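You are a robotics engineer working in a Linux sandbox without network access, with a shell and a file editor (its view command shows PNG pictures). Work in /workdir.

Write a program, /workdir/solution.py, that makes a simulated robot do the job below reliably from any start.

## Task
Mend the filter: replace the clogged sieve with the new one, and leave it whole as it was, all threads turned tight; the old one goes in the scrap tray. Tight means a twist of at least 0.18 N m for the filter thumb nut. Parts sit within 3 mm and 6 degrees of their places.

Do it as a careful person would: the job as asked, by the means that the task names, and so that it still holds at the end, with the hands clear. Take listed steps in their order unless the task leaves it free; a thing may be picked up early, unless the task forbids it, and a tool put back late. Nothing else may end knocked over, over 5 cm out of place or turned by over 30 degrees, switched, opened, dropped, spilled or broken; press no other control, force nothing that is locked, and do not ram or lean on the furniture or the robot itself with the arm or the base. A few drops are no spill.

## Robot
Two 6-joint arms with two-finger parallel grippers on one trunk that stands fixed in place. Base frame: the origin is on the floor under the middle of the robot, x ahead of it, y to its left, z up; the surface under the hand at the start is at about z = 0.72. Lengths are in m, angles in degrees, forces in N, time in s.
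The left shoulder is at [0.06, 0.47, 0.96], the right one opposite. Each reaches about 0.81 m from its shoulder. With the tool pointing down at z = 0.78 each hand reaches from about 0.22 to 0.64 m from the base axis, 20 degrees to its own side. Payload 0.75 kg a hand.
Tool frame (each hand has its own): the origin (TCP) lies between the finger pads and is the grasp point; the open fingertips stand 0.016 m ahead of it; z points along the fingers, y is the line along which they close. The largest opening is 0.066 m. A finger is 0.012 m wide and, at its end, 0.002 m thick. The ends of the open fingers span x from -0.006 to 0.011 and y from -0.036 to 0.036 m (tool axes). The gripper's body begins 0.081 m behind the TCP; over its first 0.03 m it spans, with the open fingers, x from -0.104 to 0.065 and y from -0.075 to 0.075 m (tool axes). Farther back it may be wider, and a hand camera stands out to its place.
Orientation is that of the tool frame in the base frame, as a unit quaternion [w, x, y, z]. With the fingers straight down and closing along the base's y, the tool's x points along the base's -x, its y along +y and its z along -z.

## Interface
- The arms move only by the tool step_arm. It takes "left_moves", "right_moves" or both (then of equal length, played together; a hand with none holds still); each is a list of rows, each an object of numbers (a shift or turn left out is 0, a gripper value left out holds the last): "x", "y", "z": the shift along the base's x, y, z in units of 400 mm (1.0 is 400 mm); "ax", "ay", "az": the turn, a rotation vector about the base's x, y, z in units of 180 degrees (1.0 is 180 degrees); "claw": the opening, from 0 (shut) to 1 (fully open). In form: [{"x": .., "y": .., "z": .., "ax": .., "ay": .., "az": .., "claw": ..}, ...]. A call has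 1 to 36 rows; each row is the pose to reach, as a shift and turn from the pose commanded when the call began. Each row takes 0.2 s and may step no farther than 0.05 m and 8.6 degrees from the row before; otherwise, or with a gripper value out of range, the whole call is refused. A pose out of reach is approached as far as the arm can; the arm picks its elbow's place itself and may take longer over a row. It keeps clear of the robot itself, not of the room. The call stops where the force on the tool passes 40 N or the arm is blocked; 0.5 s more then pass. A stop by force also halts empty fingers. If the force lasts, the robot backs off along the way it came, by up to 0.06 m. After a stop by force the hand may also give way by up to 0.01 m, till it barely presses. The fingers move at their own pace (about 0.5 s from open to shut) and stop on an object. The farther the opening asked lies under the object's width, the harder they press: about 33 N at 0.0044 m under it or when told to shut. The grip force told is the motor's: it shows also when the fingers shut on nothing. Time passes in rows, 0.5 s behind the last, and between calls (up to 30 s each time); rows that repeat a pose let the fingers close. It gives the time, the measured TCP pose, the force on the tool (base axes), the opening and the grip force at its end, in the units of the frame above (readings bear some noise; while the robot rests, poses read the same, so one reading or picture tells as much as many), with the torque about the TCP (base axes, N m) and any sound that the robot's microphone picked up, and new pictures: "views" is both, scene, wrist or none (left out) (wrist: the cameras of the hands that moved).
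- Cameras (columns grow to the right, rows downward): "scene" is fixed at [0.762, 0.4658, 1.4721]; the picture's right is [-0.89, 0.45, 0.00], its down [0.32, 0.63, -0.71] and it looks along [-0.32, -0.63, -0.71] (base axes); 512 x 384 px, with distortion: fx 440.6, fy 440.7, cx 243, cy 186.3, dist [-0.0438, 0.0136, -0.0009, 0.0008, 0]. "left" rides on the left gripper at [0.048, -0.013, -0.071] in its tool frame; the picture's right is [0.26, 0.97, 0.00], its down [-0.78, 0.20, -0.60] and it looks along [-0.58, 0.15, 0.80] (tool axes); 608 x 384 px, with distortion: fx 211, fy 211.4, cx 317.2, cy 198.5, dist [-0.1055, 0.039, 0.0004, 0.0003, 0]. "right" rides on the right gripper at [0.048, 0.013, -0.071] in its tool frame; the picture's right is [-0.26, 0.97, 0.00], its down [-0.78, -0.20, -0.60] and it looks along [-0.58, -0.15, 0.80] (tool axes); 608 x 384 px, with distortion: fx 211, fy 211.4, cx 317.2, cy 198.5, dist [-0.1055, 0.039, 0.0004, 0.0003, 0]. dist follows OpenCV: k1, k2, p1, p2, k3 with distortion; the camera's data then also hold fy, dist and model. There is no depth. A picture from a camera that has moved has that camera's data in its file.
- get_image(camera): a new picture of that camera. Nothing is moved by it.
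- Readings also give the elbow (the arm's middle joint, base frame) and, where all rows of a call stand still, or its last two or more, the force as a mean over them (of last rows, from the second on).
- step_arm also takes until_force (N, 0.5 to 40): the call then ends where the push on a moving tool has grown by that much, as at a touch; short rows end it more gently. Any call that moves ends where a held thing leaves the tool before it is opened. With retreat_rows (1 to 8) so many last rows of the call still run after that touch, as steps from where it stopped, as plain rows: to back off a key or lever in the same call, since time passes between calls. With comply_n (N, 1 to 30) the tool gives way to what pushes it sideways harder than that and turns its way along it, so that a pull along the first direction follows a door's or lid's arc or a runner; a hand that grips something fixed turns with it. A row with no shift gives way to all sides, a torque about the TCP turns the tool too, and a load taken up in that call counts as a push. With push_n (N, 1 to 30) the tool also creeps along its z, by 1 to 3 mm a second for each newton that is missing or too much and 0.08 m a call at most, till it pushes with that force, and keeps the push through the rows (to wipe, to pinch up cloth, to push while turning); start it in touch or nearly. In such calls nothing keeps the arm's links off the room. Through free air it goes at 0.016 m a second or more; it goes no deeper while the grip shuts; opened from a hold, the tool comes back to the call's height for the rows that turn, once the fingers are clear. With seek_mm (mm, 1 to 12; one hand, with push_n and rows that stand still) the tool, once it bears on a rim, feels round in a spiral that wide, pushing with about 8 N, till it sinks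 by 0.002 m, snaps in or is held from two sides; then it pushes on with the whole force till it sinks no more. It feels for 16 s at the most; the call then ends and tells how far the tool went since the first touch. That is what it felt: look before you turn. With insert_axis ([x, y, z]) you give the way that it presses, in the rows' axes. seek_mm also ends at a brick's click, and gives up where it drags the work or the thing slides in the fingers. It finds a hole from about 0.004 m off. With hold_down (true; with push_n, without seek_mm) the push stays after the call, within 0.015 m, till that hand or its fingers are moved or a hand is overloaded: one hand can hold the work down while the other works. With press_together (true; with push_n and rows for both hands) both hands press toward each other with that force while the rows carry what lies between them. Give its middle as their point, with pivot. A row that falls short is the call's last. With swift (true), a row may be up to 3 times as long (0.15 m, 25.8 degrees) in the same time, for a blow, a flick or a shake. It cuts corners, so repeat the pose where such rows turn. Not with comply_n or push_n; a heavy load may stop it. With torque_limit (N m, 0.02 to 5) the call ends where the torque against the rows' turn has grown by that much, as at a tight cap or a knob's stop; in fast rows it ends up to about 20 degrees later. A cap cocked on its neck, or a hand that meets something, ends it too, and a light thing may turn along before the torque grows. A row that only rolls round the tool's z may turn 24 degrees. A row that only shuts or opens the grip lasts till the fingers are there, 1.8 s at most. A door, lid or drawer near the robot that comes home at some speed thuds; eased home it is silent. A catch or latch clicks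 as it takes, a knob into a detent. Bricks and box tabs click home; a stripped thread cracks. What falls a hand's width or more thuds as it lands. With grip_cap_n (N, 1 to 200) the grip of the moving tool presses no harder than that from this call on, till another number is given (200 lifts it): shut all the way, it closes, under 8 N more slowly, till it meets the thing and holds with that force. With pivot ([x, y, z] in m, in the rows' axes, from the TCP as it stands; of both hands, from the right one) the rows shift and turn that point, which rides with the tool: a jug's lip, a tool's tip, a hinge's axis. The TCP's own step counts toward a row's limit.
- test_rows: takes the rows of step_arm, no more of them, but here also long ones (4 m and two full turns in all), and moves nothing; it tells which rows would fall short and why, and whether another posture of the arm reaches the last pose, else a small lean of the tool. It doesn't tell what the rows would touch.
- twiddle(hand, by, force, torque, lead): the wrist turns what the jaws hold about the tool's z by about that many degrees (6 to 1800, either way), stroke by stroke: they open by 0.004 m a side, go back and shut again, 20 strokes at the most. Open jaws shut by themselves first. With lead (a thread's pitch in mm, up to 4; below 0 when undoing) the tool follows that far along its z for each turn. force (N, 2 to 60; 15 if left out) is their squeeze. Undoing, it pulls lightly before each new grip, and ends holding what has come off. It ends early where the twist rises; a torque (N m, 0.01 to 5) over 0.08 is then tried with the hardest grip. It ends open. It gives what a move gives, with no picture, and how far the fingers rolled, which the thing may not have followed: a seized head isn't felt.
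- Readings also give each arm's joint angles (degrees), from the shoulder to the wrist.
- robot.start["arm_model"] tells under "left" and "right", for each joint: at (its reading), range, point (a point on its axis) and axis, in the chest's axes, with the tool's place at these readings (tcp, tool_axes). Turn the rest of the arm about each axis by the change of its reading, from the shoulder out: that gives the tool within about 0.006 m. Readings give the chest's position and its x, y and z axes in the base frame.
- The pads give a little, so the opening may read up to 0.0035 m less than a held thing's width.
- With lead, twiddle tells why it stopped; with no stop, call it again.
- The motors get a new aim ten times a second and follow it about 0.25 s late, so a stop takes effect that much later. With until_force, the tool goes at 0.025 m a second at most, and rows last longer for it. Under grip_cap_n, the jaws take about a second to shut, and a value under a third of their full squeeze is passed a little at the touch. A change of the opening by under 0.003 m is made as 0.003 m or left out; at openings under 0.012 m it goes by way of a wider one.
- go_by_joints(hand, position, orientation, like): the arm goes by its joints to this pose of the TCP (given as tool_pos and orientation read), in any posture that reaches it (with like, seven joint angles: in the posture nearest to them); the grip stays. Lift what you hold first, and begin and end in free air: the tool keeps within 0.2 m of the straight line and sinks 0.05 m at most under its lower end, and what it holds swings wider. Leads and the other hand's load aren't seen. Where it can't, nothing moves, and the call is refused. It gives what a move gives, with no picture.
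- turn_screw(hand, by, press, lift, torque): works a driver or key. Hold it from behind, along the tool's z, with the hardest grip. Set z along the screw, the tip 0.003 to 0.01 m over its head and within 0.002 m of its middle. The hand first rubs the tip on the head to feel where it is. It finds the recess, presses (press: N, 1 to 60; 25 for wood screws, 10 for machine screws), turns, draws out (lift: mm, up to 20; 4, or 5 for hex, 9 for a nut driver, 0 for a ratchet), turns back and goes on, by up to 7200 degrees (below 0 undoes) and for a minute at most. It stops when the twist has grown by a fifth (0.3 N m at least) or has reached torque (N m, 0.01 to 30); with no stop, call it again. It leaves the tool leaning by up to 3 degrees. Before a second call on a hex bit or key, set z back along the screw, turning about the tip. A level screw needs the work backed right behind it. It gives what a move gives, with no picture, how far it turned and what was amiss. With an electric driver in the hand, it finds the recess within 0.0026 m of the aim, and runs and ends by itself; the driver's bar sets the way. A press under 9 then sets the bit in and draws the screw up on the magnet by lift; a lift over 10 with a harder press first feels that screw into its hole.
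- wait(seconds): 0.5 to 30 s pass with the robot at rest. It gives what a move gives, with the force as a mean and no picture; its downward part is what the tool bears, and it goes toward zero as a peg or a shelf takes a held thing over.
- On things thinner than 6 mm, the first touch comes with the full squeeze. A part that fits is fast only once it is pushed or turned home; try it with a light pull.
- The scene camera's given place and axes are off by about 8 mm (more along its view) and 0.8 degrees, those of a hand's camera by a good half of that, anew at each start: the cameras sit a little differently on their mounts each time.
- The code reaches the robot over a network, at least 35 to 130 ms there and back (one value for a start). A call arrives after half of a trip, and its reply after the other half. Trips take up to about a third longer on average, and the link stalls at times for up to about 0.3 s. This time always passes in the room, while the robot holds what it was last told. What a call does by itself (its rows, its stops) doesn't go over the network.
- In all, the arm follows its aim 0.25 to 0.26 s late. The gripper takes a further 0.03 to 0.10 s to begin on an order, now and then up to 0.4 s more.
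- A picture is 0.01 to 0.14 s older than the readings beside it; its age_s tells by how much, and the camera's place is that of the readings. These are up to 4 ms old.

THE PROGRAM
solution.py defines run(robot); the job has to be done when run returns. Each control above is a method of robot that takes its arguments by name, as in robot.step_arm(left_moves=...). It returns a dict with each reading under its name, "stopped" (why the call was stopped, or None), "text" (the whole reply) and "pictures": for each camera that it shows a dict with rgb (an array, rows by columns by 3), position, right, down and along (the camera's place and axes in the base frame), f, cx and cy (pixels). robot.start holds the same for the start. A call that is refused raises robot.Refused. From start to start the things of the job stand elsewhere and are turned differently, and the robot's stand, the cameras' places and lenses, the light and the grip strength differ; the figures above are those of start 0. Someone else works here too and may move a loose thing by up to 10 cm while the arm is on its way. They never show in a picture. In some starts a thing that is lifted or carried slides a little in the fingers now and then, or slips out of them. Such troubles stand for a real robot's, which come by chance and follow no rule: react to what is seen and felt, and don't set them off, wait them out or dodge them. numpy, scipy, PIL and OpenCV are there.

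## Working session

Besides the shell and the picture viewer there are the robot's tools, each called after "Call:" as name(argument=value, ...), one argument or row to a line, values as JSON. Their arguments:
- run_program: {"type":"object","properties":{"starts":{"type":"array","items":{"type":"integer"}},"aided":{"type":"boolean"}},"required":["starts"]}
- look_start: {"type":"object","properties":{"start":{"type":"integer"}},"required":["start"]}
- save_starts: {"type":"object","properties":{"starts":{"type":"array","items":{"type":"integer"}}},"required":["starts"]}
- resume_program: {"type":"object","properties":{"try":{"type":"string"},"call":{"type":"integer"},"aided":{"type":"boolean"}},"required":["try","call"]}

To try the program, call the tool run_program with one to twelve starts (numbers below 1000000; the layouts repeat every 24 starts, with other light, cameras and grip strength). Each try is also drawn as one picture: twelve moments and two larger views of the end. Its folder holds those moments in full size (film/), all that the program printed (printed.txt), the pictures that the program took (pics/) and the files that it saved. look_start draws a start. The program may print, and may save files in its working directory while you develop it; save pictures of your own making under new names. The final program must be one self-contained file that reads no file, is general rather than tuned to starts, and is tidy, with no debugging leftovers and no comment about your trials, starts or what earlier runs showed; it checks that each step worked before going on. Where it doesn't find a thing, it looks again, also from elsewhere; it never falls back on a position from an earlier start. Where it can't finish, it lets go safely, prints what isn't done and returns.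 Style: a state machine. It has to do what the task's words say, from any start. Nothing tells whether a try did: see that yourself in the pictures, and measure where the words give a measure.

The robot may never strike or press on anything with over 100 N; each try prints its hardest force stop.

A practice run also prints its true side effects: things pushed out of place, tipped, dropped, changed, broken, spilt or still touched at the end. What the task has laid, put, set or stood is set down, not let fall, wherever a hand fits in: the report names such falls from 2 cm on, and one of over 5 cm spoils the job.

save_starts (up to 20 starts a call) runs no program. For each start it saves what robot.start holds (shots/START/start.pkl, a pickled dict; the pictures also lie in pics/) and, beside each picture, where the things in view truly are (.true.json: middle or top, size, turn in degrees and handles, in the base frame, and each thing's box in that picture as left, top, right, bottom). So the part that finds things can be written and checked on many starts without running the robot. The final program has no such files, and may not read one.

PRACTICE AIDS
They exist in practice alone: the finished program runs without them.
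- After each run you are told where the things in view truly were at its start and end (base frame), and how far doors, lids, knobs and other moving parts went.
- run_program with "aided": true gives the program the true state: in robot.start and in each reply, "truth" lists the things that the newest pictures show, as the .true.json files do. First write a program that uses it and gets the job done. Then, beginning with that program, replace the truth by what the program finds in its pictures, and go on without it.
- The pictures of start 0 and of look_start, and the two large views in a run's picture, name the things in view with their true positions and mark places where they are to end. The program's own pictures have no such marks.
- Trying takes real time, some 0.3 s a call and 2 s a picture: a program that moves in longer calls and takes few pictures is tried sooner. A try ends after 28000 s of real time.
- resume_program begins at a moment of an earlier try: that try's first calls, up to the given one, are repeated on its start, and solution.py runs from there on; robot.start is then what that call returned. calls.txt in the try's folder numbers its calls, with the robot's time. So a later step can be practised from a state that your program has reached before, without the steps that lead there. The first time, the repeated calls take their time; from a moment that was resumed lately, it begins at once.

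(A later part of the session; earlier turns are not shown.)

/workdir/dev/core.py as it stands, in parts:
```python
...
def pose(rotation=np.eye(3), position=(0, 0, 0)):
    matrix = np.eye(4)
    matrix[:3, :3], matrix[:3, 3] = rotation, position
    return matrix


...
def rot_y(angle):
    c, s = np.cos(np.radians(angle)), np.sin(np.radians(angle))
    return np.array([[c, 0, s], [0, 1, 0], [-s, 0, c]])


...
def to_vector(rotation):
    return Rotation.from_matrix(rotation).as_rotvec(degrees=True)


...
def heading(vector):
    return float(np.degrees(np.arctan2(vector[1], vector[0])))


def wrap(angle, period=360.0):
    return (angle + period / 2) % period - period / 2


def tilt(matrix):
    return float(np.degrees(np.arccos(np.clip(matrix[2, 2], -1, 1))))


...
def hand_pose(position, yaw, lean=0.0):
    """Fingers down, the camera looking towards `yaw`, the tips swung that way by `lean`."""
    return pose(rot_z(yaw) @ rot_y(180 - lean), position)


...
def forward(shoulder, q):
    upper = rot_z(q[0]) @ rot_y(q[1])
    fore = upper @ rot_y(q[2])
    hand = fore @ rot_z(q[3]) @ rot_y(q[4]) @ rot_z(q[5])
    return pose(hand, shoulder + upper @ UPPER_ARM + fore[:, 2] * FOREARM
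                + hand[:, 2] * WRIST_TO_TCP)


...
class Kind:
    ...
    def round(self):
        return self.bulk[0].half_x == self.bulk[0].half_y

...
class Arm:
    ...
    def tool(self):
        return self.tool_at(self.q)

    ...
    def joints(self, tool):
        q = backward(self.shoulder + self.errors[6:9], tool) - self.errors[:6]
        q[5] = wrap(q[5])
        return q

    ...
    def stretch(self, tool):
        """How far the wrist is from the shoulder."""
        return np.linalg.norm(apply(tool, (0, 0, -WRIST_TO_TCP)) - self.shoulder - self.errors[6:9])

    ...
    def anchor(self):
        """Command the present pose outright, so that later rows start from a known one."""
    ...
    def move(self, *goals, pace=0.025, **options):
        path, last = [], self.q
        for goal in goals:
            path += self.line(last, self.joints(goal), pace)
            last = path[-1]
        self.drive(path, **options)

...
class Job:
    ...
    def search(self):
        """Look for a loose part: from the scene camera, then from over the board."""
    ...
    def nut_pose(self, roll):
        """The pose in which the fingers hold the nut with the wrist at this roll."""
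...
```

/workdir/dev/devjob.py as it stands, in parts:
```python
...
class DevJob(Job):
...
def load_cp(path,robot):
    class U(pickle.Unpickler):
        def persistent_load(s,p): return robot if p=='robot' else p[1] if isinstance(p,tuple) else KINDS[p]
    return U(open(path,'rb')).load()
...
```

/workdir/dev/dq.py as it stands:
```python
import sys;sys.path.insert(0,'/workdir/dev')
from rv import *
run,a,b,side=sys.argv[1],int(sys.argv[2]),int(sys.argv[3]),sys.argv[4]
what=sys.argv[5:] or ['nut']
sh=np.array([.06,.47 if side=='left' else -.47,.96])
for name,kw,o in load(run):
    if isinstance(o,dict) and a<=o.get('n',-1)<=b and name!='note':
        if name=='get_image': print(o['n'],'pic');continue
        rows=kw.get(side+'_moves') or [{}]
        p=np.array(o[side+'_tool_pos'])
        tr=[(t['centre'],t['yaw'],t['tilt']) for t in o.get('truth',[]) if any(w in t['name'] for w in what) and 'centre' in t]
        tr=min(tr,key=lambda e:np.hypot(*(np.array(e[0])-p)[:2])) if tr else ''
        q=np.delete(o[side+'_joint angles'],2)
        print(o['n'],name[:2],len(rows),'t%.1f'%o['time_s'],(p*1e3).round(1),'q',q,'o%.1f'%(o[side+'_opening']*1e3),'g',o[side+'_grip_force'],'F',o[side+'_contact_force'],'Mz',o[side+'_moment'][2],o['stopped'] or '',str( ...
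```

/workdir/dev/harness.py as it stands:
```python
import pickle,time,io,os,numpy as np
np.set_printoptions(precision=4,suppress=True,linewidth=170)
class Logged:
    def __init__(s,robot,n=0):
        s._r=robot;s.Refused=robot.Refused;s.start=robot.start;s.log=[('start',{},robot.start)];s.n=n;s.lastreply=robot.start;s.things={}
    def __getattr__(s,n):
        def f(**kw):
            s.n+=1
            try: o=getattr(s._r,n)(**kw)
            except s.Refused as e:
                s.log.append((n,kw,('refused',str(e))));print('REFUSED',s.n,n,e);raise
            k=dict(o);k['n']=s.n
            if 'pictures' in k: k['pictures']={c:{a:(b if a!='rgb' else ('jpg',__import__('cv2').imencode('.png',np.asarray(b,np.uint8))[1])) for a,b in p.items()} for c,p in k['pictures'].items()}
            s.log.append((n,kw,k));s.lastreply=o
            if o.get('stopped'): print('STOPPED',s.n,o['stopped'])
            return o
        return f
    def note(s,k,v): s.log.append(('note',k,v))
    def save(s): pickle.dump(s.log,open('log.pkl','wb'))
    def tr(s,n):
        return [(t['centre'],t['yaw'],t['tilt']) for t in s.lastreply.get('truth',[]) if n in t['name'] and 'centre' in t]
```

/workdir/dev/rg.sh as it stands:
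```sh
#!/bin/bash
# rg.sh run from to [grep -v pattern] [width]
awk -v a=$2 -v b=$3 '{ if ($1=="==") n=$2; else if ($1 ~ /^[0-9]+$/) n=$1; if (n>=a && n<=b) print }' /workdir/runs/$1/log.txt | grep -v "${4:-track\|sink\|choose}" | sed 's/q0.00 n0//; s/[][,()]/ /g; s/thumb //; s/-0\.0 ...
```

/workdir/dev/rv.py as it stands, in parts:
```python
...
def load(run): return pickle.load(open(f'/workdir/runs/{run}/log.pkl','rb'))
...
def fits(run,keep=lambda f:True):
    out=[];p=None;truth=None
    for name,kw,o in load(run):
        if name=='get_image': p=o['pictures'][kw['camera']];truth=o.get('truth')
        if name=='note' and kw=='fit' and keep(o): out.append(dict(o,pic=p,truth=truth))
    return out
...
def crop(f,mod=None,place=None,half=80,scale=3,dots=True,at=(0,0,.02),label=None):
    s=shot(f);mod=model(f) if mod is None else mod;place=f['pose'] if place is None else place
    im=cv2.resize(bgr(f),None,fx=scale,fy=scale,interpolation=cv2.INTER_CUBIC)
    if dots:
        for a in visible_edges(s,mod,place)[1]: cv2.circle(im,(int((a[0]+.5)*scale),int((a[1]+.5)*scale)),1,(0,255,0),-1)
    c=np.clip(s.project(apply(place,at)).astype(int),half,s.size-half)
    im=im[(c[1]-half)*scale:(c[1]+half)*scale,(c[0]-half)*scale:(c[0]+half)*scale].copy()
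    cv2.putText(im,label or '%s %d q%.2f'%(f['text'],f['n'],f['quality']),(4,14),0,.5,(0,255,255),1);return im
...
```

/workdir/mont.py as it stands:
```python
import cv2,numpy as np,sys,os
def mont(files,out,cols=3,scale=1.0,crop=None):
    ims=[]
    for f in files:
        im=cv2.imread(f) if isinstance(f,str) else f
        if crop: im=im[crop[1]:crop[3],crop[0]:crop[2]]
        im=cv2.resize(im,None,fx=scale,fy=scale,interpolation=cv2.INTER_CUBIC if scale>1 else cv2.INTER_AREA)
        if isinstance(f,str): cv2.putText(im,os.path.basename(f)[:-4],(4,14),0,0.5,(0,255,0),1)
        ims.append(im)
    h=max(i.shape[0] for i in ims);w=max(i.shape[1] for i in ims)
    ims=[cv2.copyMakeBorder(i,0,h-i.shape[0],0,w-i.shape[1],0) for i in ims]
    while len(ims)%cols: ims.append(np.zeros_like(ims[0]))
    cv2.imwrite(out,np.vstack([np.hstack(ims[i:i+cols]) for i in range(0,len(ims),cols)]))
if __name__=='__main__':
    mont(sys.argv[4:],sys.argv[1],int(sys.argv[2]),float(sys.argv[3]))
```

```bash
cd /workdir; python - <<'E'
import sys;sys.path.insert(0,'/workdir/dev')
from rv import *
F=fits('042_start14',lambda f:f['text'].startswith('nut') and f['n'] in(36,40,65,136,140,168))
ims=[crop(f,half=45,scale=5,dots=False,at=(0,0,.012)) for f in F]
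cv2.imwrite('tmp/o.png',np.vstack([np.hstack(ims[:3]),np.hstack(ims[3:6])]))
E
```

```text
(no output)
```

View /workdir/tmp/o.png

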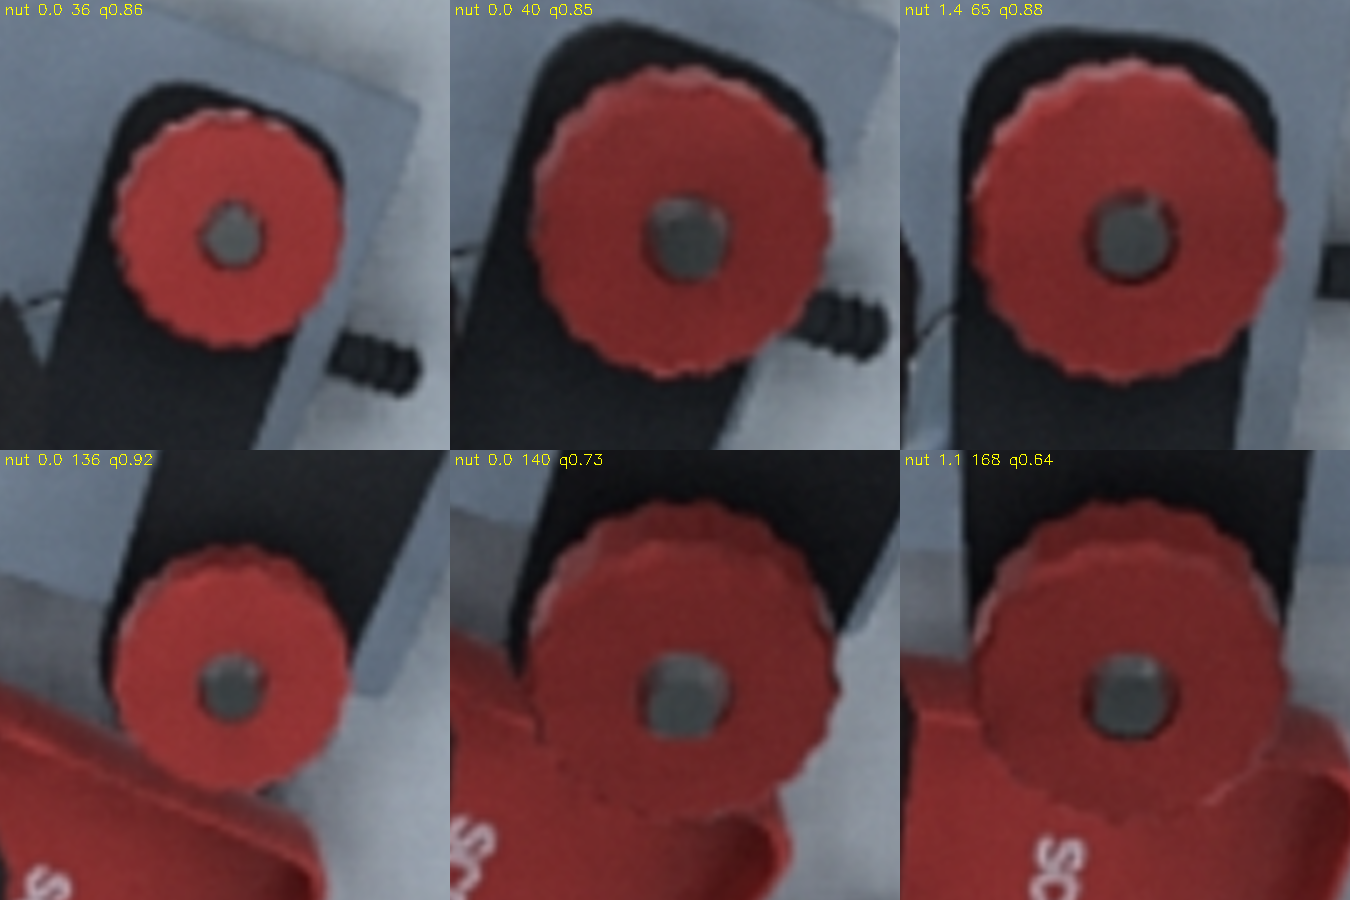

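```bash
cd /workdir; dev/rg.sh 042_start7 1039 1560 | sed 's/ | [-0-9. ]* o/ o/' | awk '!/torque/ || ++k%9==0' | grep -v " nut [-0-9]" | cut -c1-100 | head -64
```

```text
 1050 l idle 0.10 o44.9 F -11.6 11.4 -2.1 Mz 0.11 0.519 0.062 0.823 -34.0 0 
 1059 l grasped 0.9 askew 1 -1.1 0.2 -1.3 o25.8 F 3.5 -3.6 -0.1 Mz 0.04 0.519 0.062 0.823 -34.0 0 
 1081 l grasped 1.5 askew 17 -0.3 0.3 1.6 o27.4 F 3.2 -1.3 0 Mz -0.06 0.517 0.062 0.823 -37.0 0 
 1096 l grasped 1.6 askew 7 0.3 0.9 0.1 o26.6 F 6.9 -5.4 0.1 Mz -0.06 0.517 0.062 0.823 -37.0 0 
 1111 l grasped 1.7 askew 17 0.3 0.6 0.8 o27.4 F 3.0 -3.1 0.5 Mz -0.04 0.517 0.062 0.823 -37.0 0 
 1126 l grasped 1.7 askew 4 1.6 -0.1 -1.3 o26.2 F 7.0 -8.2 0.7 Mz 0 0.517 0.062 0.823 -37.0 0 
 1132 l torque -0.09 roll -143 rise 0.11 o24.2 F -5.8 4.2 -0.3 Mz 0 0.515 0.062 0.823 -38.0 0 
 1171 l grasped 1.8 askew 19 -1.4 0.6 1.6 o27.8 F -4.1 4.5 0.9 Mz 0 0.515 0.062 0.823 -38.0 0 
 1186 l grasped 1.9 askew 2 1.6 0.1 1.0 o25.9 F 9.0 -7.2 0.4 Mz -0.01 0.514 0.063 0.823 -39.0 0 
 1270 l grasped 2.2 askew 0 3.6 0.9 -2.9 o25.4 F -4.3 3.3 0 Mz 0 0.512 0.063 0.823 -40.0 0 
STOPPED 1273 stopped in row 3 left hand : the held thing left the tool; the commanded pose is now th
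Setback: stopped in row 3 left hand : the held thing left the tool; the commanded pose is now the me
 1287 l idle 0.08 o45.4 F -9.6 8.4 -1.9 Mz 0.06 0.51 0.063 0.823 -41.0 0 
 1297 l grasped 0.4 askew 19 -0.2 0 -2.3 o27.6 F 1.9 -2.1 0.8 Mz 0.02 0.51 0.063 0.823 -41.0 0 
 1324 l grasped 0.7 askew 5 -1.1 0.2 -1.1 o26.3 F 9.7 -7.6 -0.5 Mz -0.03 0.51 0.063 0.823 -41.0 0 
 1328 l torque 0.29 roll -148 rise 0.21 o26.0 F 6.8 -6.8 0.9 Mz 0.36 0.508 0.064 0.823 -42.0 0 
 1341 l grasped 1.0 askew 7 2.7 -0.1 -3.8 o26.6 F -6.6 5.4 0.2 Mz 0.06 0.507 0.064 0.823 -43.0 0 
 1355 l grasped 1.0 askew 6 0.1 0 0.5 o26.5 F 3.7 -3.4 0.1 Mz 0.01 0.507 0.064 0.823 -43.0 0 
 1395 l grasped 1.4 askew 2 -0.2 0.6 1.4 o25.9 F 1.6 -0.9 0 Mz -0.09 0.507 0.064 0.823 -43.0 0 
 1408 l grasped 0.9 askew 6 2.9 -0.2 -1.8 o26.5 F 6.1 -6.6 1.1 Mz 0.09 0.505 0.064 0.823 -45.0 0 
 1419 l grasped 0.8 askew 6 -1.2 0.7 1.0 o26.5 F -0.8 -0.1 1.2 Mz -0.04 0.505 0.064 0.823 -45.0 0 
 1425 l grasped 0.9 askew 12 0 0.2 -1.9 o27.1 F 11.4 -9.3 -0.1 Mz 0 0.505 0.064 0.823 -45.0 0 
 1431 l grasped 0.9 askew 0 2.6 0 -3.4 o25.7 F 1.6 -1.3 0.4 Mz -0.03 0.505 0.064 0.823 -45.0 0 
 1435 l torque 0.20 roll -148 rise 0.12 o25.1 F 7.1 -7.0 2.3 Mz 0.27 0.505 0.064 0.823 -46.0 0 
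 1460 l grasped 1.0 askew 14 0.8 0 1.7 o27.2 F -5.5 3.9 0.3 Mz 0.04 0.504 0.064 0.823 -46.0 0 
 1467 l grasped 0.6 askew 2 -1.1 0.2 0.3 o25.9 F -1.8 2.3 0.7 Mz -0.05 0.504 0.064 0.823 -46.0 0 
Setback: the nut doesn't come tight
 1487 l idle 0.10 o45.1 F -8.0 7.7 -3.2 Mz 0.11 0.502 0.065 0.823 -48.0 0 
 1507 l grasped 1.0 askew 7 0.6 0.1 -0.2 o26.6 F 9.0 -7.0 -0.7 Mz 0.03 0.502 0.065 0.823 -48.0 0 
 1513 l grasped 0.9 askew 2 -0.3 0.2 -2.0 o26.0 F 10.7 -9.2 -0.3 Mz 0.01 0.501 0.065 0.823 -48.0 0 
 1517 l torque 0.22 roll -141 rise 1.16 o25.7 F 13.7 -14.1 0.9 Mz 0.31 0.501 0.065 0.823 -49.0 0 
 1535 l grasped 1.6 askew 17 0.6 0.1 0.2 o27.4 F 5.1 -5.2 0.3 Mz -0.02 0.498 0.066 0.823 -51.0 0 
 1550 l grasped 1.3 askew 1 -1.8 0.7 0.1 o25.8 F -6.8 6.4 -0.5 Mz 0.02 0.498 0.066 0.823 -51.0 0 
== 1557 t1806 tighten nut +0.06 32s 
```

```bash
cd /workdir; dev/rg.sh 042_start0 1347 1449 | sed 's/ | [-0-9. ]* o/ o/' | cut -c1-100 | tail -22;  dev/rg.sh 042_start0 385 464 "track\|choose" | cut -c1-120
```

```text
 1385 r grasped 1.0 askew 2 -0.9 -0.2 -0.1 o26.0 F -5.8 -5.8 0.9 Mz -0.01 0.515 -0.062 0.828 -8.0 0 
 1386 r rolled 0.4 -0.9 -3.8 o25.6 F -9.2 -9.3 -2.7 Mz 0.15 0.515 -0.062 0.827 36.0 0 
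 1389 r nut 3.9 q0.79 n66 0 -0.2 1.3 o44.5 F 2.4 3.6 -1.0 Mz -0.13 0.515 -0.062 0.827 36.0 0 
 1400 r grasped 0.8 askew 1 -0.6 0.1 -0.9 o25.8 F -2.6 -1.3 0.1 Mz 0 0.515 -0.062 0.827 36.0 0 
 1401 r rolled -0.7 -0.6 -1.8 o25.8 F -7.8 -8.0 0 Mz 0.11 0.515 -0.062 0.825 81.0 0 
 1404 r nut 2.8 q0.79 n66 0 0 0.6 o44.7 F -3.9 -1.3 -1.0 Mz -0.1 0.515 -0.062 0.825 80.0 0 
 1410 r grasped 1.0 askew 2 -0.9 -0.1 0.4 o26.0 F -7.5 -6.2 0.1 Mz -0.03 0.515 -0.062 0.825 80.0 0 
 1411 r rolled 0.5 -0.6 -3.3 o25.8 F 3.7 3.7 2.3 Mz 0.13 0.515 -0.062 0.824 127.0 0 
 1414 r nut 1.7 q0.87 n66 -0.1 0.2 1.0 o44.7 F -6.7 -4.9 -1.4 Mz -0.12 0.515 -0.062 0.824 127.0 0 
 1420 r grasped 0.9 askew 2 -2.0 -0.2 3.5 o26.0 F -3.2 -2.3 2.3 Mz -0.05 0.515 -0.062 0.824 127.0 0 
STOPPED 1421 stopped in row 15 right hand : the held thing left the tool; the commanded pose is now 
Setback: stopped in row 15 right hand : the held thing left the tool; the commanded pose is now the 
== 1421 t2017 recover nut +0.06 32s 
RECOVER nut 0.0189 0.4971 -0.043 0.8385 
== 1424 t2020 screw_on nut +0.06 32s 
 1427 r nut 1.7 q0.84 n66 0 -0.4 1.5 o45.5 F -2.3 -1.5 0.4 Mz -0.07 0.515 -0.062 0.824 -46.0 0 
 1432 r nut 1.7 q0.89 n66 0.1 0 0.7 o45.5 F -6.9 -6.7 -2.2 Mz 0.01 0.515 -0.062 0.824 -46.0 0 
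 1435 r grasped 0.5 askew 8 0.3 -0.1 1.6 o26.7 F -12.0 -11.5 0.4 Mz 0.02 0.515 -0.062 0.824 -46.0 0 
 1438 r nut 1.7 q0.79 n66 0.1 0 0.8 o44.8 F 10.9 9.2 -0.7 Mz -0.14 0.515 -0.062 0.824 -46.0 0 
 1448 r grasped 0.5 askew 0 0.5 -0.4 0.6 o25.6 F 9.5 6.2 2.1 Mz -0.05 0.515 -0.062 0.824 -45.0 0 
STOPPED 1449 stopped in row 7 right hand : the held thing left the tool; the commanded pose is now t
Setback: stopped in row 7 right hand : the held thing left the tool; the commanded pose is now the m
 385 l hold q0.89 n78 -0.1 -0.1 -1.4 | -0.2 0.3 0 o10.5 F 12.1 -8.5 -5.4 Mz 0 0.633 0.131 0.776 -134.0 0 
== 385 t0 fit new sieve +0.00 17s 
 390 l hold q0.88 n79 -0.7 0.2 0 | 0.2 0.5 0 o10.4 F 0.7 -1.4 3.3 Mz -0.01 0.484 -0.111 0.801 -154.0 1 
 398 l over gate 0.4 0.1 2.4 | 0.5 0.1 0.1 o10.4 F 6.1 -8.0 -1.6 Mz 0.01 0.483 -0.115 0.802 -156.0 1 
 sink z90.2 -1.7 -0.1 -5.7 3.0 -4.5 2.4 
 sink z88.9 -1.8 -0.3 -6. 6.0 -8.0 3.0 
 sink z87.4 -1.5 0.1 -6.7 3.2 -5.1 1.3 
 sink z84.6 -2.4 -0.4 -8.6 -0.4 -1.1 0.3 
 sink z84.1 -2.1 -0. -8.1 -3.9 4.1 1.8 
 sink z81.6 -2.7 0. -9.7 7.4 -11.0 -0.8 
 sink z79.7 -2.9 0.2 -10.7 8.3 -10.4 -0.1 
 sink z80.6 -3.3 -0.1 -8.9 0.5 -1.4 0.5 
 sink z77.8 -3.1 -0.4 -10.7 8.8 -12.7 -1.0 
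 407 l in gate -3.3 0.1 -16.5 | 0.3 0.5 -0.4 o10.4 F 8.8 -12.7 -1.0 Mz 0.05 0.482 -0.113 0.783 -156.0 3 
 sink z75.4 -0.4 0.1 -0.6 -5.7 8.7 2.6 
 sink z74.2 0. -0.1 0.1 2.3 -4.4 4.0 
 sink z70.0 -0.5 -0.1 -2.2 -12.8 17.6 3.3 
 sink z68.7 -0.3 -0.2 -1.7 1.3 -1.7 2.4 
 sink z66.7 -0.6 -0.4 -1.8 1.7 -2.6 4.5 
 sink z66.3 -0.1 -0.3 -0.3 -12.4 16.2 4.3 
 sink z65.6 1.4 -0. 1. 4.5 -7.8 6.1 
 sink z65.6 1.2 0.2 2.8 -10.9 13.5 6.4 
 415 l rests 0.3 o10.4 F -10.9 13.5 6.4 Mz -0.05 0.483 -0.115 0.771 -154.0 0 
 418 l examine new sieve q0.69 n22 0.1 -0.6 0.7 | 0 0 0.0 o30.4 F 8.2 -12.2 -5.1 Mz 0.05 0.483 -0.115 0.771 -154.0 0 
== 418 t0 take baffle ring +0.00 17s 
 422 r recognise baffle ring q0.93 n66 0.3 0.1 0.1 | 0 0 0 o65.4 F -4.6 -8.9 1.8 Mz -0.18 0.291 -0.075 0.736 32.0 0 
 424 r recognise baffle ring q0.89 n66 0 -0.3 1.1 | 0 0.0 0 o65.4 F 1.0 2.1 2.7 Mz 0.02 0.291 -0.075 0.736 32.0 0 
 428 r recognise baffle ring q0.89 n66 -0.5 0.1 1.5 | 0 0 -0.2 o65.4 F -2.5 -3.7 -2.9 Mz -0.05 0.291 -0.075 0.736 32.0 0
 431 r pull 6.9 o46.1 F 1.6 4.3 -5.3 Mz -0.01 0.29 -0.075 0.744 32.0 1 
 433 r hold q0.85 n51 0.7 -0.1 1.8 | -0.1 -0.7 0 o46.1 F 1.6 3.1 -6.6 Mz -0.03 0.29 -0.075 0.756 32.0 1 
== 433 t0 fit baffle ring +0.00 18s 
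 438 r hold q0.89 n51 -0.4 0 0.7 | -0.1 0.2 0 o46.1 F -0.2 0.9 2.3 Mz -0.14 0.482 -0.116 0.81 -124.0 1 
 442 r over gate 0.4 -0.1 2.0 | -0.1 -0.3 -0.1 o46.1 F 6.0 4.9 -0.4 Mz 0.1 0.484 -0.114 0.806 -122.0 1 
 sink z91.0 -0.8 0.6 -0.7 -5.1 -3.8 2.7 
 sink z88.4 -0.2 0. -2.4 1.8 0.5 1.2 
 sink z87.0 -0.7 0.5 -2.9 6.3 4.5 2.2 
 sink z84.9 -1.9 0.4 -4.1 1.1 1.4 0.7 
 sink z84.8 -3.2 0.6 -3.3 -12.6 -10.5 1.1 
 sink z84.1 -2.7 0.8 -3.1 -9.0 -7.8 1.3 
 sink z82.6 -1.3 0.2 -3.7 -3.3 -2.8 0.6 
 sink z82.5 -1.5 0.4 -2.9 -4.5 -4.4 2.0 
 sink z81.6 0.7 0.3 -2.9 5.2 5.4 1.7 
 451 r in gate 0.7 0.2 -8.9 | 0 -0.1 0.1 o46.1 F 5.2 5.4 1.7 Mz 0.06 0.484 -0.114 0.796 -121.0 1 
 453 r hold q0.82 n51 0.1 -0.1 -0.1 | -0.1 0 0 o46.1 F 0.2 -0.4 2.9 Mz 0.04 0.483 -0.115 0.783 -122.0 1 
 456 r over gate 0 0 1.5 | 0 -0.2 -0.1 o46.1 F 5.1 4.7 1.6 Mz 0.03 0.483 -0.115 0.781 -122.0 1 
 sink z65.6 -0.4 0. -0.6 -8.7 -8.6 1.8 
 sink z64.5 -0.6 0.8 -0.7 -5.7 -6.9 0.9 
 sink z63.7 -0.2 -0.1 -0.6 -1.0 -1.8 0.8 
 sink z63.3 0.4 -0. -0.1 2.2 0 1.5 
 sink z63.2 0.4 -0.2 0.8 1.5 2.3 2.9 
 sink z62.8 0.4 -0.2 1.3 -0.5 -0.3 4.5 
 sink z62.7 0.6 -0.3 2.1 8.2 7.4 6.3 
 463 r in gate 0.5 -0.3 -2.9 | -0.2 -0.2 0.2 o46.1 F 8.2 7.4 6.3 Mz 0.02 0.483 -0.114 0.777 -121.0 1 
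 sink z62.7 -0.3 -0.1 1.9 0.8 0.3 6.3 
 464 r rests 3.1 o46.1 F 0.8 0.3 6.3 Mz 0.03 0.483 -0.115 0.777 -121.0 1 
Setback: the baffle ring doesn't go home
== 464 t660 recover baffle ring +0.00 18s 
RECOVER baffle ring 0.0461 0.4761 -0.1101 0.7907 
```

```bash
cd /workdir; python dev/dq.py 042_start0 1409 1412 right | tr -s ' ' | cut -c1-170; python dev/dq.py 042_start0 1418 1421 right | tr -s ' '| cut -c1-170; python dev/dq.py 042_start0 1446 1449 right | tr -s ' '| cut -c1-170; python - <<'E'
import sys;sys.path.insert(0,'/workdir/dev')
from rv import *
import devjob,glob
for run,cp in (('042_start0','1347_screw_on'),('042_start14','0733_screw_on'),('042_start7','1039_tighten')):
    d,_=devjob.load_cp(f'/workdir/runs/{run}/cp/{cp}.pkl',None);j=devjob.DevJob.__new__(devjob.DevJob);j.__dict__.update(d)
    a=j.arm;t=j.nut_pose(0)
    print(run,a.side,'lean',180-tilt(t),'stretch',a.stretch(t),'q',a.joints(t),'\n err',a.errors[:6],a.errors[6:9]*1e3,'droop',a.droop,'fr',a.friction)
E
```

```text
1409 st 3 t1996.5 [512.2 -58.6 840.6] q [ 42.8 54.6 44.5 -1.7 70.4 -149.9] o26.0 g 7.1 F [-8.6, -6.9, 1.0] Mz -0.05 ([0.515,-0.062,0.825],80.0,0) 
1410 st 3 t1997.7 [512.2 -58.6 840.6] q [ 42.8 54.7 44.5 -1.7 70.5 -149.9] o26.0 g 6.4 F [-7.5, -6.2, 0.1] Mz -0.03 ([0.515,-0.062,0.825],80.0,0) 
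1411 st 16 t2001.5 [512.4 -58.1 843.4] q [ 42.8 54.5 44.3 -1.6 70.6 163.8] o25.8 g 6.2 F [3.7, 3.7, 2.3] Mz 0.13 ([0.515,-0.062,0.824],127.0,0) 
1412 st 3 t2002.7 [512.1 -57.7 842.1] q [ 42.8 54.5 44.6 -1.5 70.3 164.2] o44.7 g 0.1 F [11.4, 11.2, -0.1] Mz -0.06 ([0.515,-0.062,0.824],127.0,0) 
1418 st 1 t2009.8 [512.2 -58.8 839.6] q [ 42.8 54.7 44.8 -1.7 70.2 -150.3] o44.7 g 0.1 F [-6.2, -4.6, 0.9] Mz -0.11 ([0.515,-0.062,0.824],127.0,0) 
1419 st 3 t2012.2 [511.2 -58.5 836.3] q [ 42.9 54.9 45. -1.7 69.9 -150.3] o26.0 g 6.2 F [-2.9, -1.6, 0.9] Mz -0.08 ([0.515,-0.062,0.824],127.0,0) 
1420 st 3 t2013.4 [511.2 -58.5 836.3] q [ 42.9 54.9 45. -1.7 69.9 -150.3] o26.0 g 6.3 F [-3.2, -2.3, 2.3] Mz -0.05 ([0.515,-0.062,0.824],127.0,0) 
1421 st 16 t2017.2 [503.4 -43. 838. ] q [ 44.2 54.9 44.7 -0.9 68.7 121.7] o18.9 g 2.6 F [-4.8, -4.7, -1.9] Mz -0.06 stopped in row 15 (right hand): the held thing left th
1446 st 1 t2046.9 [512.9 -58.2 840.1] q [ 42.7 56.3 41.2 -1.3 73.2 -158.7] o44.8 g 0.1 F [2.4, 0.8, -0.4] Mz 0.02 ([0.515,-0.062,0.824],-46.0,0) 
1447 st 3 t2049.4 [513.4 -58.1 839.6] q [ 42.7 56.4 41.3 -1.6 73. -158.5] o25.6 g 8.6 F [-14.8, -13.4, -0.1] Mz 0.12 ([0.515,-0.062,0.824],-46.0,0) 
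1448 st 3 t2050.9 [513.5 -57.9 839.5] q [ 42.8 56.4 41.2 -1.6 73. -158.5] o25.6 g 8.5 F [9.5, 6.2, 2.1] Mz -0.05 ([0.515,-0.062,0.824],-45.0,0) 
1449 st 16 t2053.0 [518.5 -74.5 838.9] q [ 41.5 56.4 41.2 -2.3 75.2 -54.9] o15.1 g 3.5 F [7.3, 5.4, 7.0] Mz -0.04 stopped in row 7 (right hand): the held thing left the t
042_start0 right lean 7.999999999999972 stretch 0.585432747698796 q [42.6353 56.0041 40.7843 -1.3728 74.0526  0.    ] 
 err [-0.0071 -0.2781  0.2646  1.3728  1.1725 -1.7066] [-0.0048 -0.0056 -0.1387] droop [ 0.0717 -1.3854 -0.5249  0.0697  0.1459  0.191 ] fr [0.3255 0.7498 0.6568 0.1185 0.2602 0.2107]
042_start14 right lean 13.0 stretch 0.5878502070494925 q [44.3792 56.9804 39.539  -2.6601 71.8837  0.    ] 
 err [-0.0019 -0.1221 -0.3218  2.6601 -0.9592 -1.3022] [-0.001  -0.0014 -1.5443] droop [-0.0142 -0.9757 -0.6344  0.1739 -0.0957 -0.1345] fr [0.2931 0.7568 0.4902 0.2002 0.2295 0.356 ]
042_start7 left lean 5.000000000000057 stretch 0.5873803125387247 q [-41.3041  56.6919  40.0292  -3.6567  74.9958   0.    ] 
 err [ 0.0002  0.0502 -0.4469  3.6567  3.6798  1.4797] [ 0.0007 -0.0003 -3.5217] droop [-0.0359 -1.3234 -0.4653  0.0614 -0.0503 -0.0613] fr [0.2872 0.7436 0.4922 0.1524 0.1602 0.2923]
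```

```bash
cd /workdir; cat > dev/tq.sh <<'E'
#!/bin/bash
awk '/^== /{if($4=="tighten")printf "\n%s %s %s: ",$2,$4,$7} /idle/{printf "idle %s ",$4} /grasped/{g=$0; sub(/.* o/,"o",g); sub(/ .*/,"",g); last=g} / torque /{if(last!=""){printf "[%s] ",last; last=""}; o=$9; sub(/o2/,"",o); y=$NF; n=split($0,a,","); printf "%s@%s/%s/%d ",$4,$6,o,a[n-1]}' /workdir/runs/$1/log.txt | sed 's/0\./\./g'; echo
E
chmod +x dev/tq.sh; dev/tq.sh 042_start14; dev/tq.sh 042_start7
```

```text
1290 tighten +.06: idle .13 [o29.1] .11@-137/8.3/-93 .02@-134/8.3/-96 .05@-125/8.3/-106 .11@-116/8.3/-116 -.02@-113/8.3/-120 -.02@-104/8.3/-130 .07@-95/8.3/-140 .04@-92/8.3/-143 .06@-83/8.3/-153 .02@-74/8.1/-163 .12@-65/8.1/-173 .15@-62/8.1/-177 
1394 tighten -.06: idle .11 [o26.2] .01@-156/5.6/98 .01@-153/5.6/95 -.05@-144/5.6/85 .02@-135/5.6/77 .02@-126/5.6/67 .02@-117/5.5/58 .05@-108/5.5/49 .22@-99/5.5/40 .24@-96/5.5/38 .28@-93/5.5/34 .26@-90/5.5/31 .36@-88/5.5/29 
1438 tighten +.06: idle .12 [o28.7] .25@-145/7.7/-178 .29@-142/7.9/179 .33@-139/7.9/176 

993 tighten +.06: idle .10 [o25.7] .02@-130/5.0/-149 .07@-127/5.0/-151 .16@-124/5.0/-154 .18@-122/5.0/-156 
1039 tighten -.06: idle .10 [o25.8] .26@-160/5.2/-35 .30@-158/5.4/-35 .31@-154/5.8/-36 .28@-152/6.0/-37 .22@-148/6.2/-37 [o26.2] .20@-153/5.4/-38 .17@-150/5.4/-38 .07@-147/5.4/-38 -.09@-143/4.2/-38 [o25.9] .13@-158/5.2/-39 .10@-156/5.3/-39 .17@-153/5.4/-39 .13@-150/5.6/-39 .17@-146/5.8/-39 .02@-143/5.8/-40 -.03@-134/3.6/-40 
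1276 tighten -.06: idle .08 [o26.3] .31@-150/5.7/-42 .29@-148/6.0/-42 .26@-144/6.2/-43 .27@-141/6.4/-43 [o25.9] .12@-153/5.3/-44 .29@-150/5.3/-45 .31@-147/5.7/-45 .25@-144/6.0/-45 .27@-141/6.2/-45 [o25.7] .14@-150/5.0/-46 .20@-148/5.1/-46 .18@-144/5.2/-46 .10@-141/5.1/-46 -.09@-138/3.0/-46 [o25.9] .27@-149/5.3/-46 .30@-146/5.6/-47 .30@-143/6.0/-47 .27@-140/6.2/-48 
1476 tighten -.06: idle .10 [o26.0] .21@-144/5.4/-49 .22@-141/5.7/-49 .28@-138/5.8/-51 .27@-135/6.0/-51 .21@-132/6.2/-51 [o25.8] .16@-146/5.1/-51 .33@-144/5.3/-51 .30@-141/5.6/-52 
1557 tighten +.06: idle .08 [o26.2] .10@-118/5.0/-162 .10@-115/5.0/-164 .17@-112/5.0/-166 .16@-109/5.0/-169 .06@-106/5.0/-172 .10@-103/5.0/-174 .20@-100/5.0/-177 .15@-97/5.0/180 .22@-94/5.0/177 .15@-91/5.0/174 .17@-88/5.0/171 .25@-85/5.0/168 .24@-83/5.0/166 .28@-80/5.0/163 .33@-77/5.0/160 .29@-73/5.0/157 
```

```bash
cd /workdir; grep -l test_rows runs/*/solution.py; dev/rg.sh 042_start5 305 333 | tail -4 | cut -c1-140; dev/rg.sh 042_start5 422 428| cut -c1-140; cat > solution.py <<'E'
import sys;sys.path.insert(0,'/workdir/dev')
from devjob import *
def run(robot):
    a=Arm(robot,'right');a.anchor()
    a.move(hand_pose((0.36,-0.2,0.98),45))
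    P=forward(a.shoulder,a.command)
    def row(g):
        v=np.r_[(g[:3,3]-P[:3,3])/.4,to_vector(g[:3,:3]@P[:3,:3].T)/180]
        return dict(zip(("x","y","z","ax","ay","az"),v.tolist()))
    for y,yaw in ((-.17,45),(-.1,45),(-.25,0)):
        r=robot.test_rows(right_moves=[row(hand_pose((x,y,.74),yaw)) for x in np.arange(.34,.12,-.02)])
        print(y,yaw,list(r.keys())[:12],r['text'][:900])
E
```

```text
runs/005_start13/solution.py
runs/017_start13/solution.py
runs/020_start13/solution.py
 323 r hold q0.94 n52 0 0 0.0 | 0 -0.2 0 o45.6 F 0.6 1.1 2.4 Mz 0.03 0.265 -0.144 0.77 -74.0 0 
 330 r rests 0.5 o45.6 F 0.2 -1.4 7.5 Mz 0.08 0.266 -0.142 0.736 -75.0 0 
 333 r recognise baffle ring q0.89 n66 0.6 0 0.1 | 0 0 0 o64.5 F 0.5 -0.2 -5.3 Mz -0.01 0.266 -0.142 0.736 -75.0 0 
== 333 t0 take clogged sieve +0.00 13s 
 422 l examine new sieve q0.81 n23 -0.3 -0.9 1.0 | 0 0.1 0 o30.3 F -0.6 1.3 -5.6 Mz 0.03 0.392 -0.061 0.771 -144.0 0 
== 422 t0 take baffle ring +0.00 14s 
 426 r recognise baffle ring q0.92 n66 -0.6 -0.1 -0.3 | 0 0 0 o65.4 F -4.5 -6.3 2.2 Mz -0.09 0.266 -0.142 0.736 -75.0 0 
 428 r recognise baffle ring q0.05 n66 0 0.0 0 | 0 0.0 0 o65.4 F 0.2 2.6 3.8 Mz -0.04 0.224 -0.174 0.736 -78.0 0 
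 428 r recognise baffle ring q0.88 n58 -0.3 0.4 0.6 | 0 0 -0.4 o65.4 F 0.2 2.6 3.8 Mz -0.04 0.224 -0.174 0.736 -78.0 0 
== 428 t0 take baffle ring +0.00 15s 
Setback: no hand can take the baffle ring
== 428 t0 recover baffle ring +0.00 15s 
RECOVER baffle ring 0.0654 0.2649 -0.146 0.7659 
```

Call:
run_program(
  starts=[5],
  aided=true,
)

```text
start 5: the program ran to its end; ended at 3 s after 5 calls; force stops 0; side effects: none; picture: runs/043_start5/film.png
truly, at the start (base frame, m): filter housing middle [0.4, -0.067, 0.78], turned -127.0 degrees; new sieve middle [0.634, 0.075, 0.755], turned -136.0 degrees; baffle ring middle [0.392, -0.061, 0.775], turned -127.0 degrees; filter dome middle [0.392, -0.061, 0.782], turned -127.0 degrees; clamp bar middle [0.392, -0.061, 0.81], turned -127.0 degrees; filter thumb nut middle [0.428, -0.013, 0.823], turned -127.0 degrees; filter thumb nut middle [0.355, -0.108, 0.823], turned -127.0 degrees; scrap tray top [0.323, -0.257, 0.732], turned -136.0 degrees; filter service board middle [0.462, -0.093, 0.724], turned -136.0 degrees; filter leaflet middle [0.642, -0.373, 0.853], turned -134.0 degrees; scrap tray middle [0.323, -0.257, 0.74], turned -136.0 degrees
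truly, at the end (base frame, m): filter housing middle [0.4, -0.067, 0.78], turned -127.0 degrees; new sieve middle [0.634, 0.075, 0.755], turned -136.0 degrees; baffle ring middle [0.392, -0.061, 0.775], turned -127.0 degrees; filter dome middle [0.392, -0.061, 0.782], turned -127.0 degrees; clamp bar middle [0.392, -0.061, 0.81], turned -127.0 degrees; filter thumb nut middle [0.428, -0.013, 0.823], turned -127.0 degrees; filter thumb nut middle [0.355, -0.108, 0.823], turned -127.0 degrees; scrap tray top [0.323, -0.257, 0.732], turned -136.0 degrees; scrap tray middle [0.323, -0.257, 0.74], turned -136.0 degrees; filter service board middle [0.462, -0.093, 0.724], turned -136.0 degrees; filter leaflet middle [0.642, -0.373, 0.853], turned -134.0 degrees
-0.17 45 ['stopped', 'text', 'right hand would fall short', 'truth', 'pictures'] right hand would fall short: row 7, 8, 9, 10, 11, 12 (row 7: the arm would meet the robot's body; short by 0.022 m and 0.0 degrees; no clear posture reaches the last pose from here)
-0.1 45 ['stopped', 'text', 'right hand would fall short', 'truth', 'pictures'] right hand would fall short: row 7, 8, 9, 10, 11, 12 (row 7: the arm would meet the robot's body; short by 0.023 m and 0.0 degrees; no clear posture reaches the last pose from here)
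-0.25 0 ['stopped', 'text', 'right hand would fall short', 'truth', 'pictures'] right hand would fall short: row 7, 8, 9, 10, 11, 12 (row 7: the arm would meet the robot's body; short by 0.023 m and 0.0 degrees; no clear posture reaches the last pose from here)
```

```bash
cd /workdir; cat > solution.py <<'E'
import sys,re;sys.path.insert(0,'/workdir/dev')
from devjob import *
def run(robot):
    a=Arm(robot,'right');a.anchor()
    a.move(hand_pose((0.36,-0.2,0.98),45))
    P=forward(a.shoulder,a.command);out=[]
    def row(g):
        v=np.r_[(g[:3,3]-P[:3,3])/.4,to_vector(g[:3,:3]@P[:3,:3].T)/180]
        return dict(zip(("x","y","z","ax","ay","az"),v.tolist()))
    xs=np.arange(.33,.08,-.0075)
    f=open('map.txt','w')
    for y,z in ((-.17,.74),(-.17,.78),(-.17,.86),(-.05,.74),(-.3,.74),(-.38,.74),(-.46,.74)):
        for lean in (0,10,20,35):
            res=[]
            for yaw in (0,45,90,135,180,-90):
                R=rot_y(lean)@hand_pose((0,0,0),yaw)[:3,:3]
                try: r=robot.test_rows(right_moves=[row(pose(R,(x,y,z))) for x in xs])
                except robot.Refused as e: res.append('ref');continue
                m=re.search(r'\(row (\d+): ([^;]*)',r['text'])
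                res.append('%.3f%s'%(xs[int(m.group(1))-1]+.0075,'' if 'body' in m.group(2) else '('+m.group(2)[:14]+')') if m else 'none')
            print(y,z,lean,' '.join(res),file=f,flush=True)
E
```

```text
(no output)
```

Call:
run_program(
  starts=[5],
  aided=true,
)

```text
start 5: the program ran to its end; ended at 23 s after 170 calls; force stops 0; side effects: none; picture: runs/044_start5/film.png
truly, at the start (base frame, m): filter housing middle [0.4, -0.067, 0.78], turned -127.0 degrees; new sieve middle [0.634, 0.075, 0.755], turned -136.0 degrees; baffle ring middle [0.392, -0.061, 0.775], turned -127.0 degrees; filter dome middle [0.392, -0.061, 0.782], turned -127.0 degrees; clamp bar middle [0.392, -0.061, 0.81], turned -127.0 degrees; filter thumb nut middle [0.428, -0.013, 0.823], turned -127.0 degrees; filter thumb nut middle [0.355, -0.108, 0.823], turned -127.0 degrees; scrap tray top [0.323, -0.257, 0.732], turned -136.0 degrees; filter service board middle [0.462, -0.093, 0.724], turned -136.0 degrees; filter leaflet middle [0.642, -0.373, 0.853], turned -134.0 degrees; scrap tray middle [0.323, -0.257, 0.74], turned -136.0 degrees
truly, at the end (base frame, m): filter housing middle [0.4, -0.067, 0.78], turned -127.0 degrees; new sieve middle [0.634, 0.075, 0.755], turned -136.0 degrees; baffle ring middle [0.392, -0.061, 0.775], turned -127.0 degrees; filter dome middle [0.392, -0.061, 0.782], turned -127.0 degrees; clamp bar middle [0.392, -0.061, 0.81], turned -127.0 degrees; filter thumb nut middle [0.428, -0.013, 0.823], turned -127.0 degrees; filter thumb nut middle [0.355, -0.108, 0.823], turned -127.0 degrees; scrap tray top [0.323, -0.257, 0.732], turned -136.0 degrees; scrap tray middle [0.323, -0.257, 0.74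], turned -136.0 degrees; filter service board middle [0.462, -0.093, 0.724], turned -136.0 degrees; filter leaflet middle [0.642, -0.373, 0.853], turned -134.0 degrees
```

```bash
cd /workdir; cat runs/044_start5/map.txt
```

```text
-0.17 0.74 0 0.247 0.240 0.255 0.262 0.285 0.255
-0.17 0.74 10 0.225 0.232 0.240 0.232 0.202 0.240
-0.17 0.74 20 0.210 0.217 0.225 0.217 0.187 0.225
-0.17 0.74 35 0.187 0.210 0.210 0.202 0.180 0.210
-0.17 0.78 0 0.210 0.240 0.240 0.240 0.202 0.240
-0.17 0.78 10 0.195 0.232 0.232 0.225 0.195 0.232
-0.17 0.78 20 0.195 0.217 0.217 0.217 0.187 0.217
-0.17 0.78 35 0.195 0.217 0.217 0.210 0.187 0.217
-0.17 0.86 0 none none none none none none
-0.17 0.86 10 none none none none none none
-0.17 0.86 20 none 0.157 0.150 0.157 none 0.150
-0.17 0.86 35 none 0.172 0.157 0.172 none 0.157
-0.05 0.74 0 0.247 0.240 0.255 0.262 0.285 0.255
-0.05 0.74 10 0.225 0.232 0.240 0.232 0.202 0.240
-0.05 0.74 20 0.210 0.217 0.225 0.217 0.187 0.225
-0.05 0.74 35 0.187 0.210 0.210 0.202 0.180 0.210
-0.3 0.74 0 0.247 0.240 0.255 0.262 0.285 0.255
-0.3 0.74 10 0.225 0.232 0.240 0.232 0.202 0.240
-0.3 0.74 20 0.210 0.217 0.225 0.217 0.187 0.225
-0.3 0.74 35 0.187 0.210 0.210 0.202 0.180 0.210
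-0.38 0.74 0 0.240 0.240 0.255 0.262 0.285 0.255
-0.38 0.74 10 0.225 0.232 0.240 0.232 0.240 0.240
-0.38 0.74 20 0.210 0.217 0.225 0.217 0.217 0.225
-0.38 0.74 35 0.187 0.210 0.210 0.202 0.180 0.210
-0.46 0.74 0 0.240 0.240 0.255 0.262 0.285 0.255
-0.46 0.74 10 0.225 0.232 0.240 0.232 0.262 0.240
-0.46 0.74 20 0.210 0.217 0.225 0.217 0.338(joint 6 at its) 0.225
-0.46 0.74 35 0.187 0.210 0.210 0.202 0.338(joint 6 at its) 0.210
```

```bash
cd /workdir; python - <<'E'
import sys;sys.path.insert(0,'/workdir/dev')
from rv import *
import devjob,glob,os
for s in (0,5,7,14):
    run='042_start%d'%s;L=load(run);T={o['n']:o.get('truth') for n,k,o in L if isinstance(o,dict) and 'n' in o and n!='note'}
    for p in sorted(glob.glob(f'runs/{run}/cp/*_set_down.pkl'))[:2]:
        d,_=devjob.load_cp(p,None);n=int(os.path.basename(p)[:4]);nut=d['part'];a=d['arm']
        t=min([t for t in T[n] if 'nut' in t['name']],key=lambda t:-t['centre'][2])
        h=[t for t in T[n] if 'housing' in t['name']][0]
        off=wrap(heading(d['scene'].housing[:3,0])-h['yaw'],180)
        print(s,n,'phase %.1f'%wrap(heading(a.tool[:3,1])-off-t['yaw'],45),'o',a.opening,'frame',round(off,1))
    g=[o[x+'_grip_force'] for n,k,o in L if n=='step_arm' and isinstance(o,dict) for x in('left','right')]
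    print('  grip max',np.percentile(g,99))
E
```

```text
0 136 phase 22.4 o 0.0251 frame 2.4
0 223 phase -21.0 o 0.0251 frame 2.6
  grip max 33.3
5 131 phase -21.7 o 0.0249 frame -0.6
5 236 phase -19.8 o 0.0249 frame -0.6
  grip max 33.4
7 128 phase -21.3 o 0.025 frame -1.1
7 289 phase 22.0 o 0.0251 frame -1.0
  grip max 33.307000000000016
14 117 phase 21.9 o 0.0251 frame 1.0
14 222 phase -21.5 o 0.0249 frame 1.1
  grip max 33.3
```

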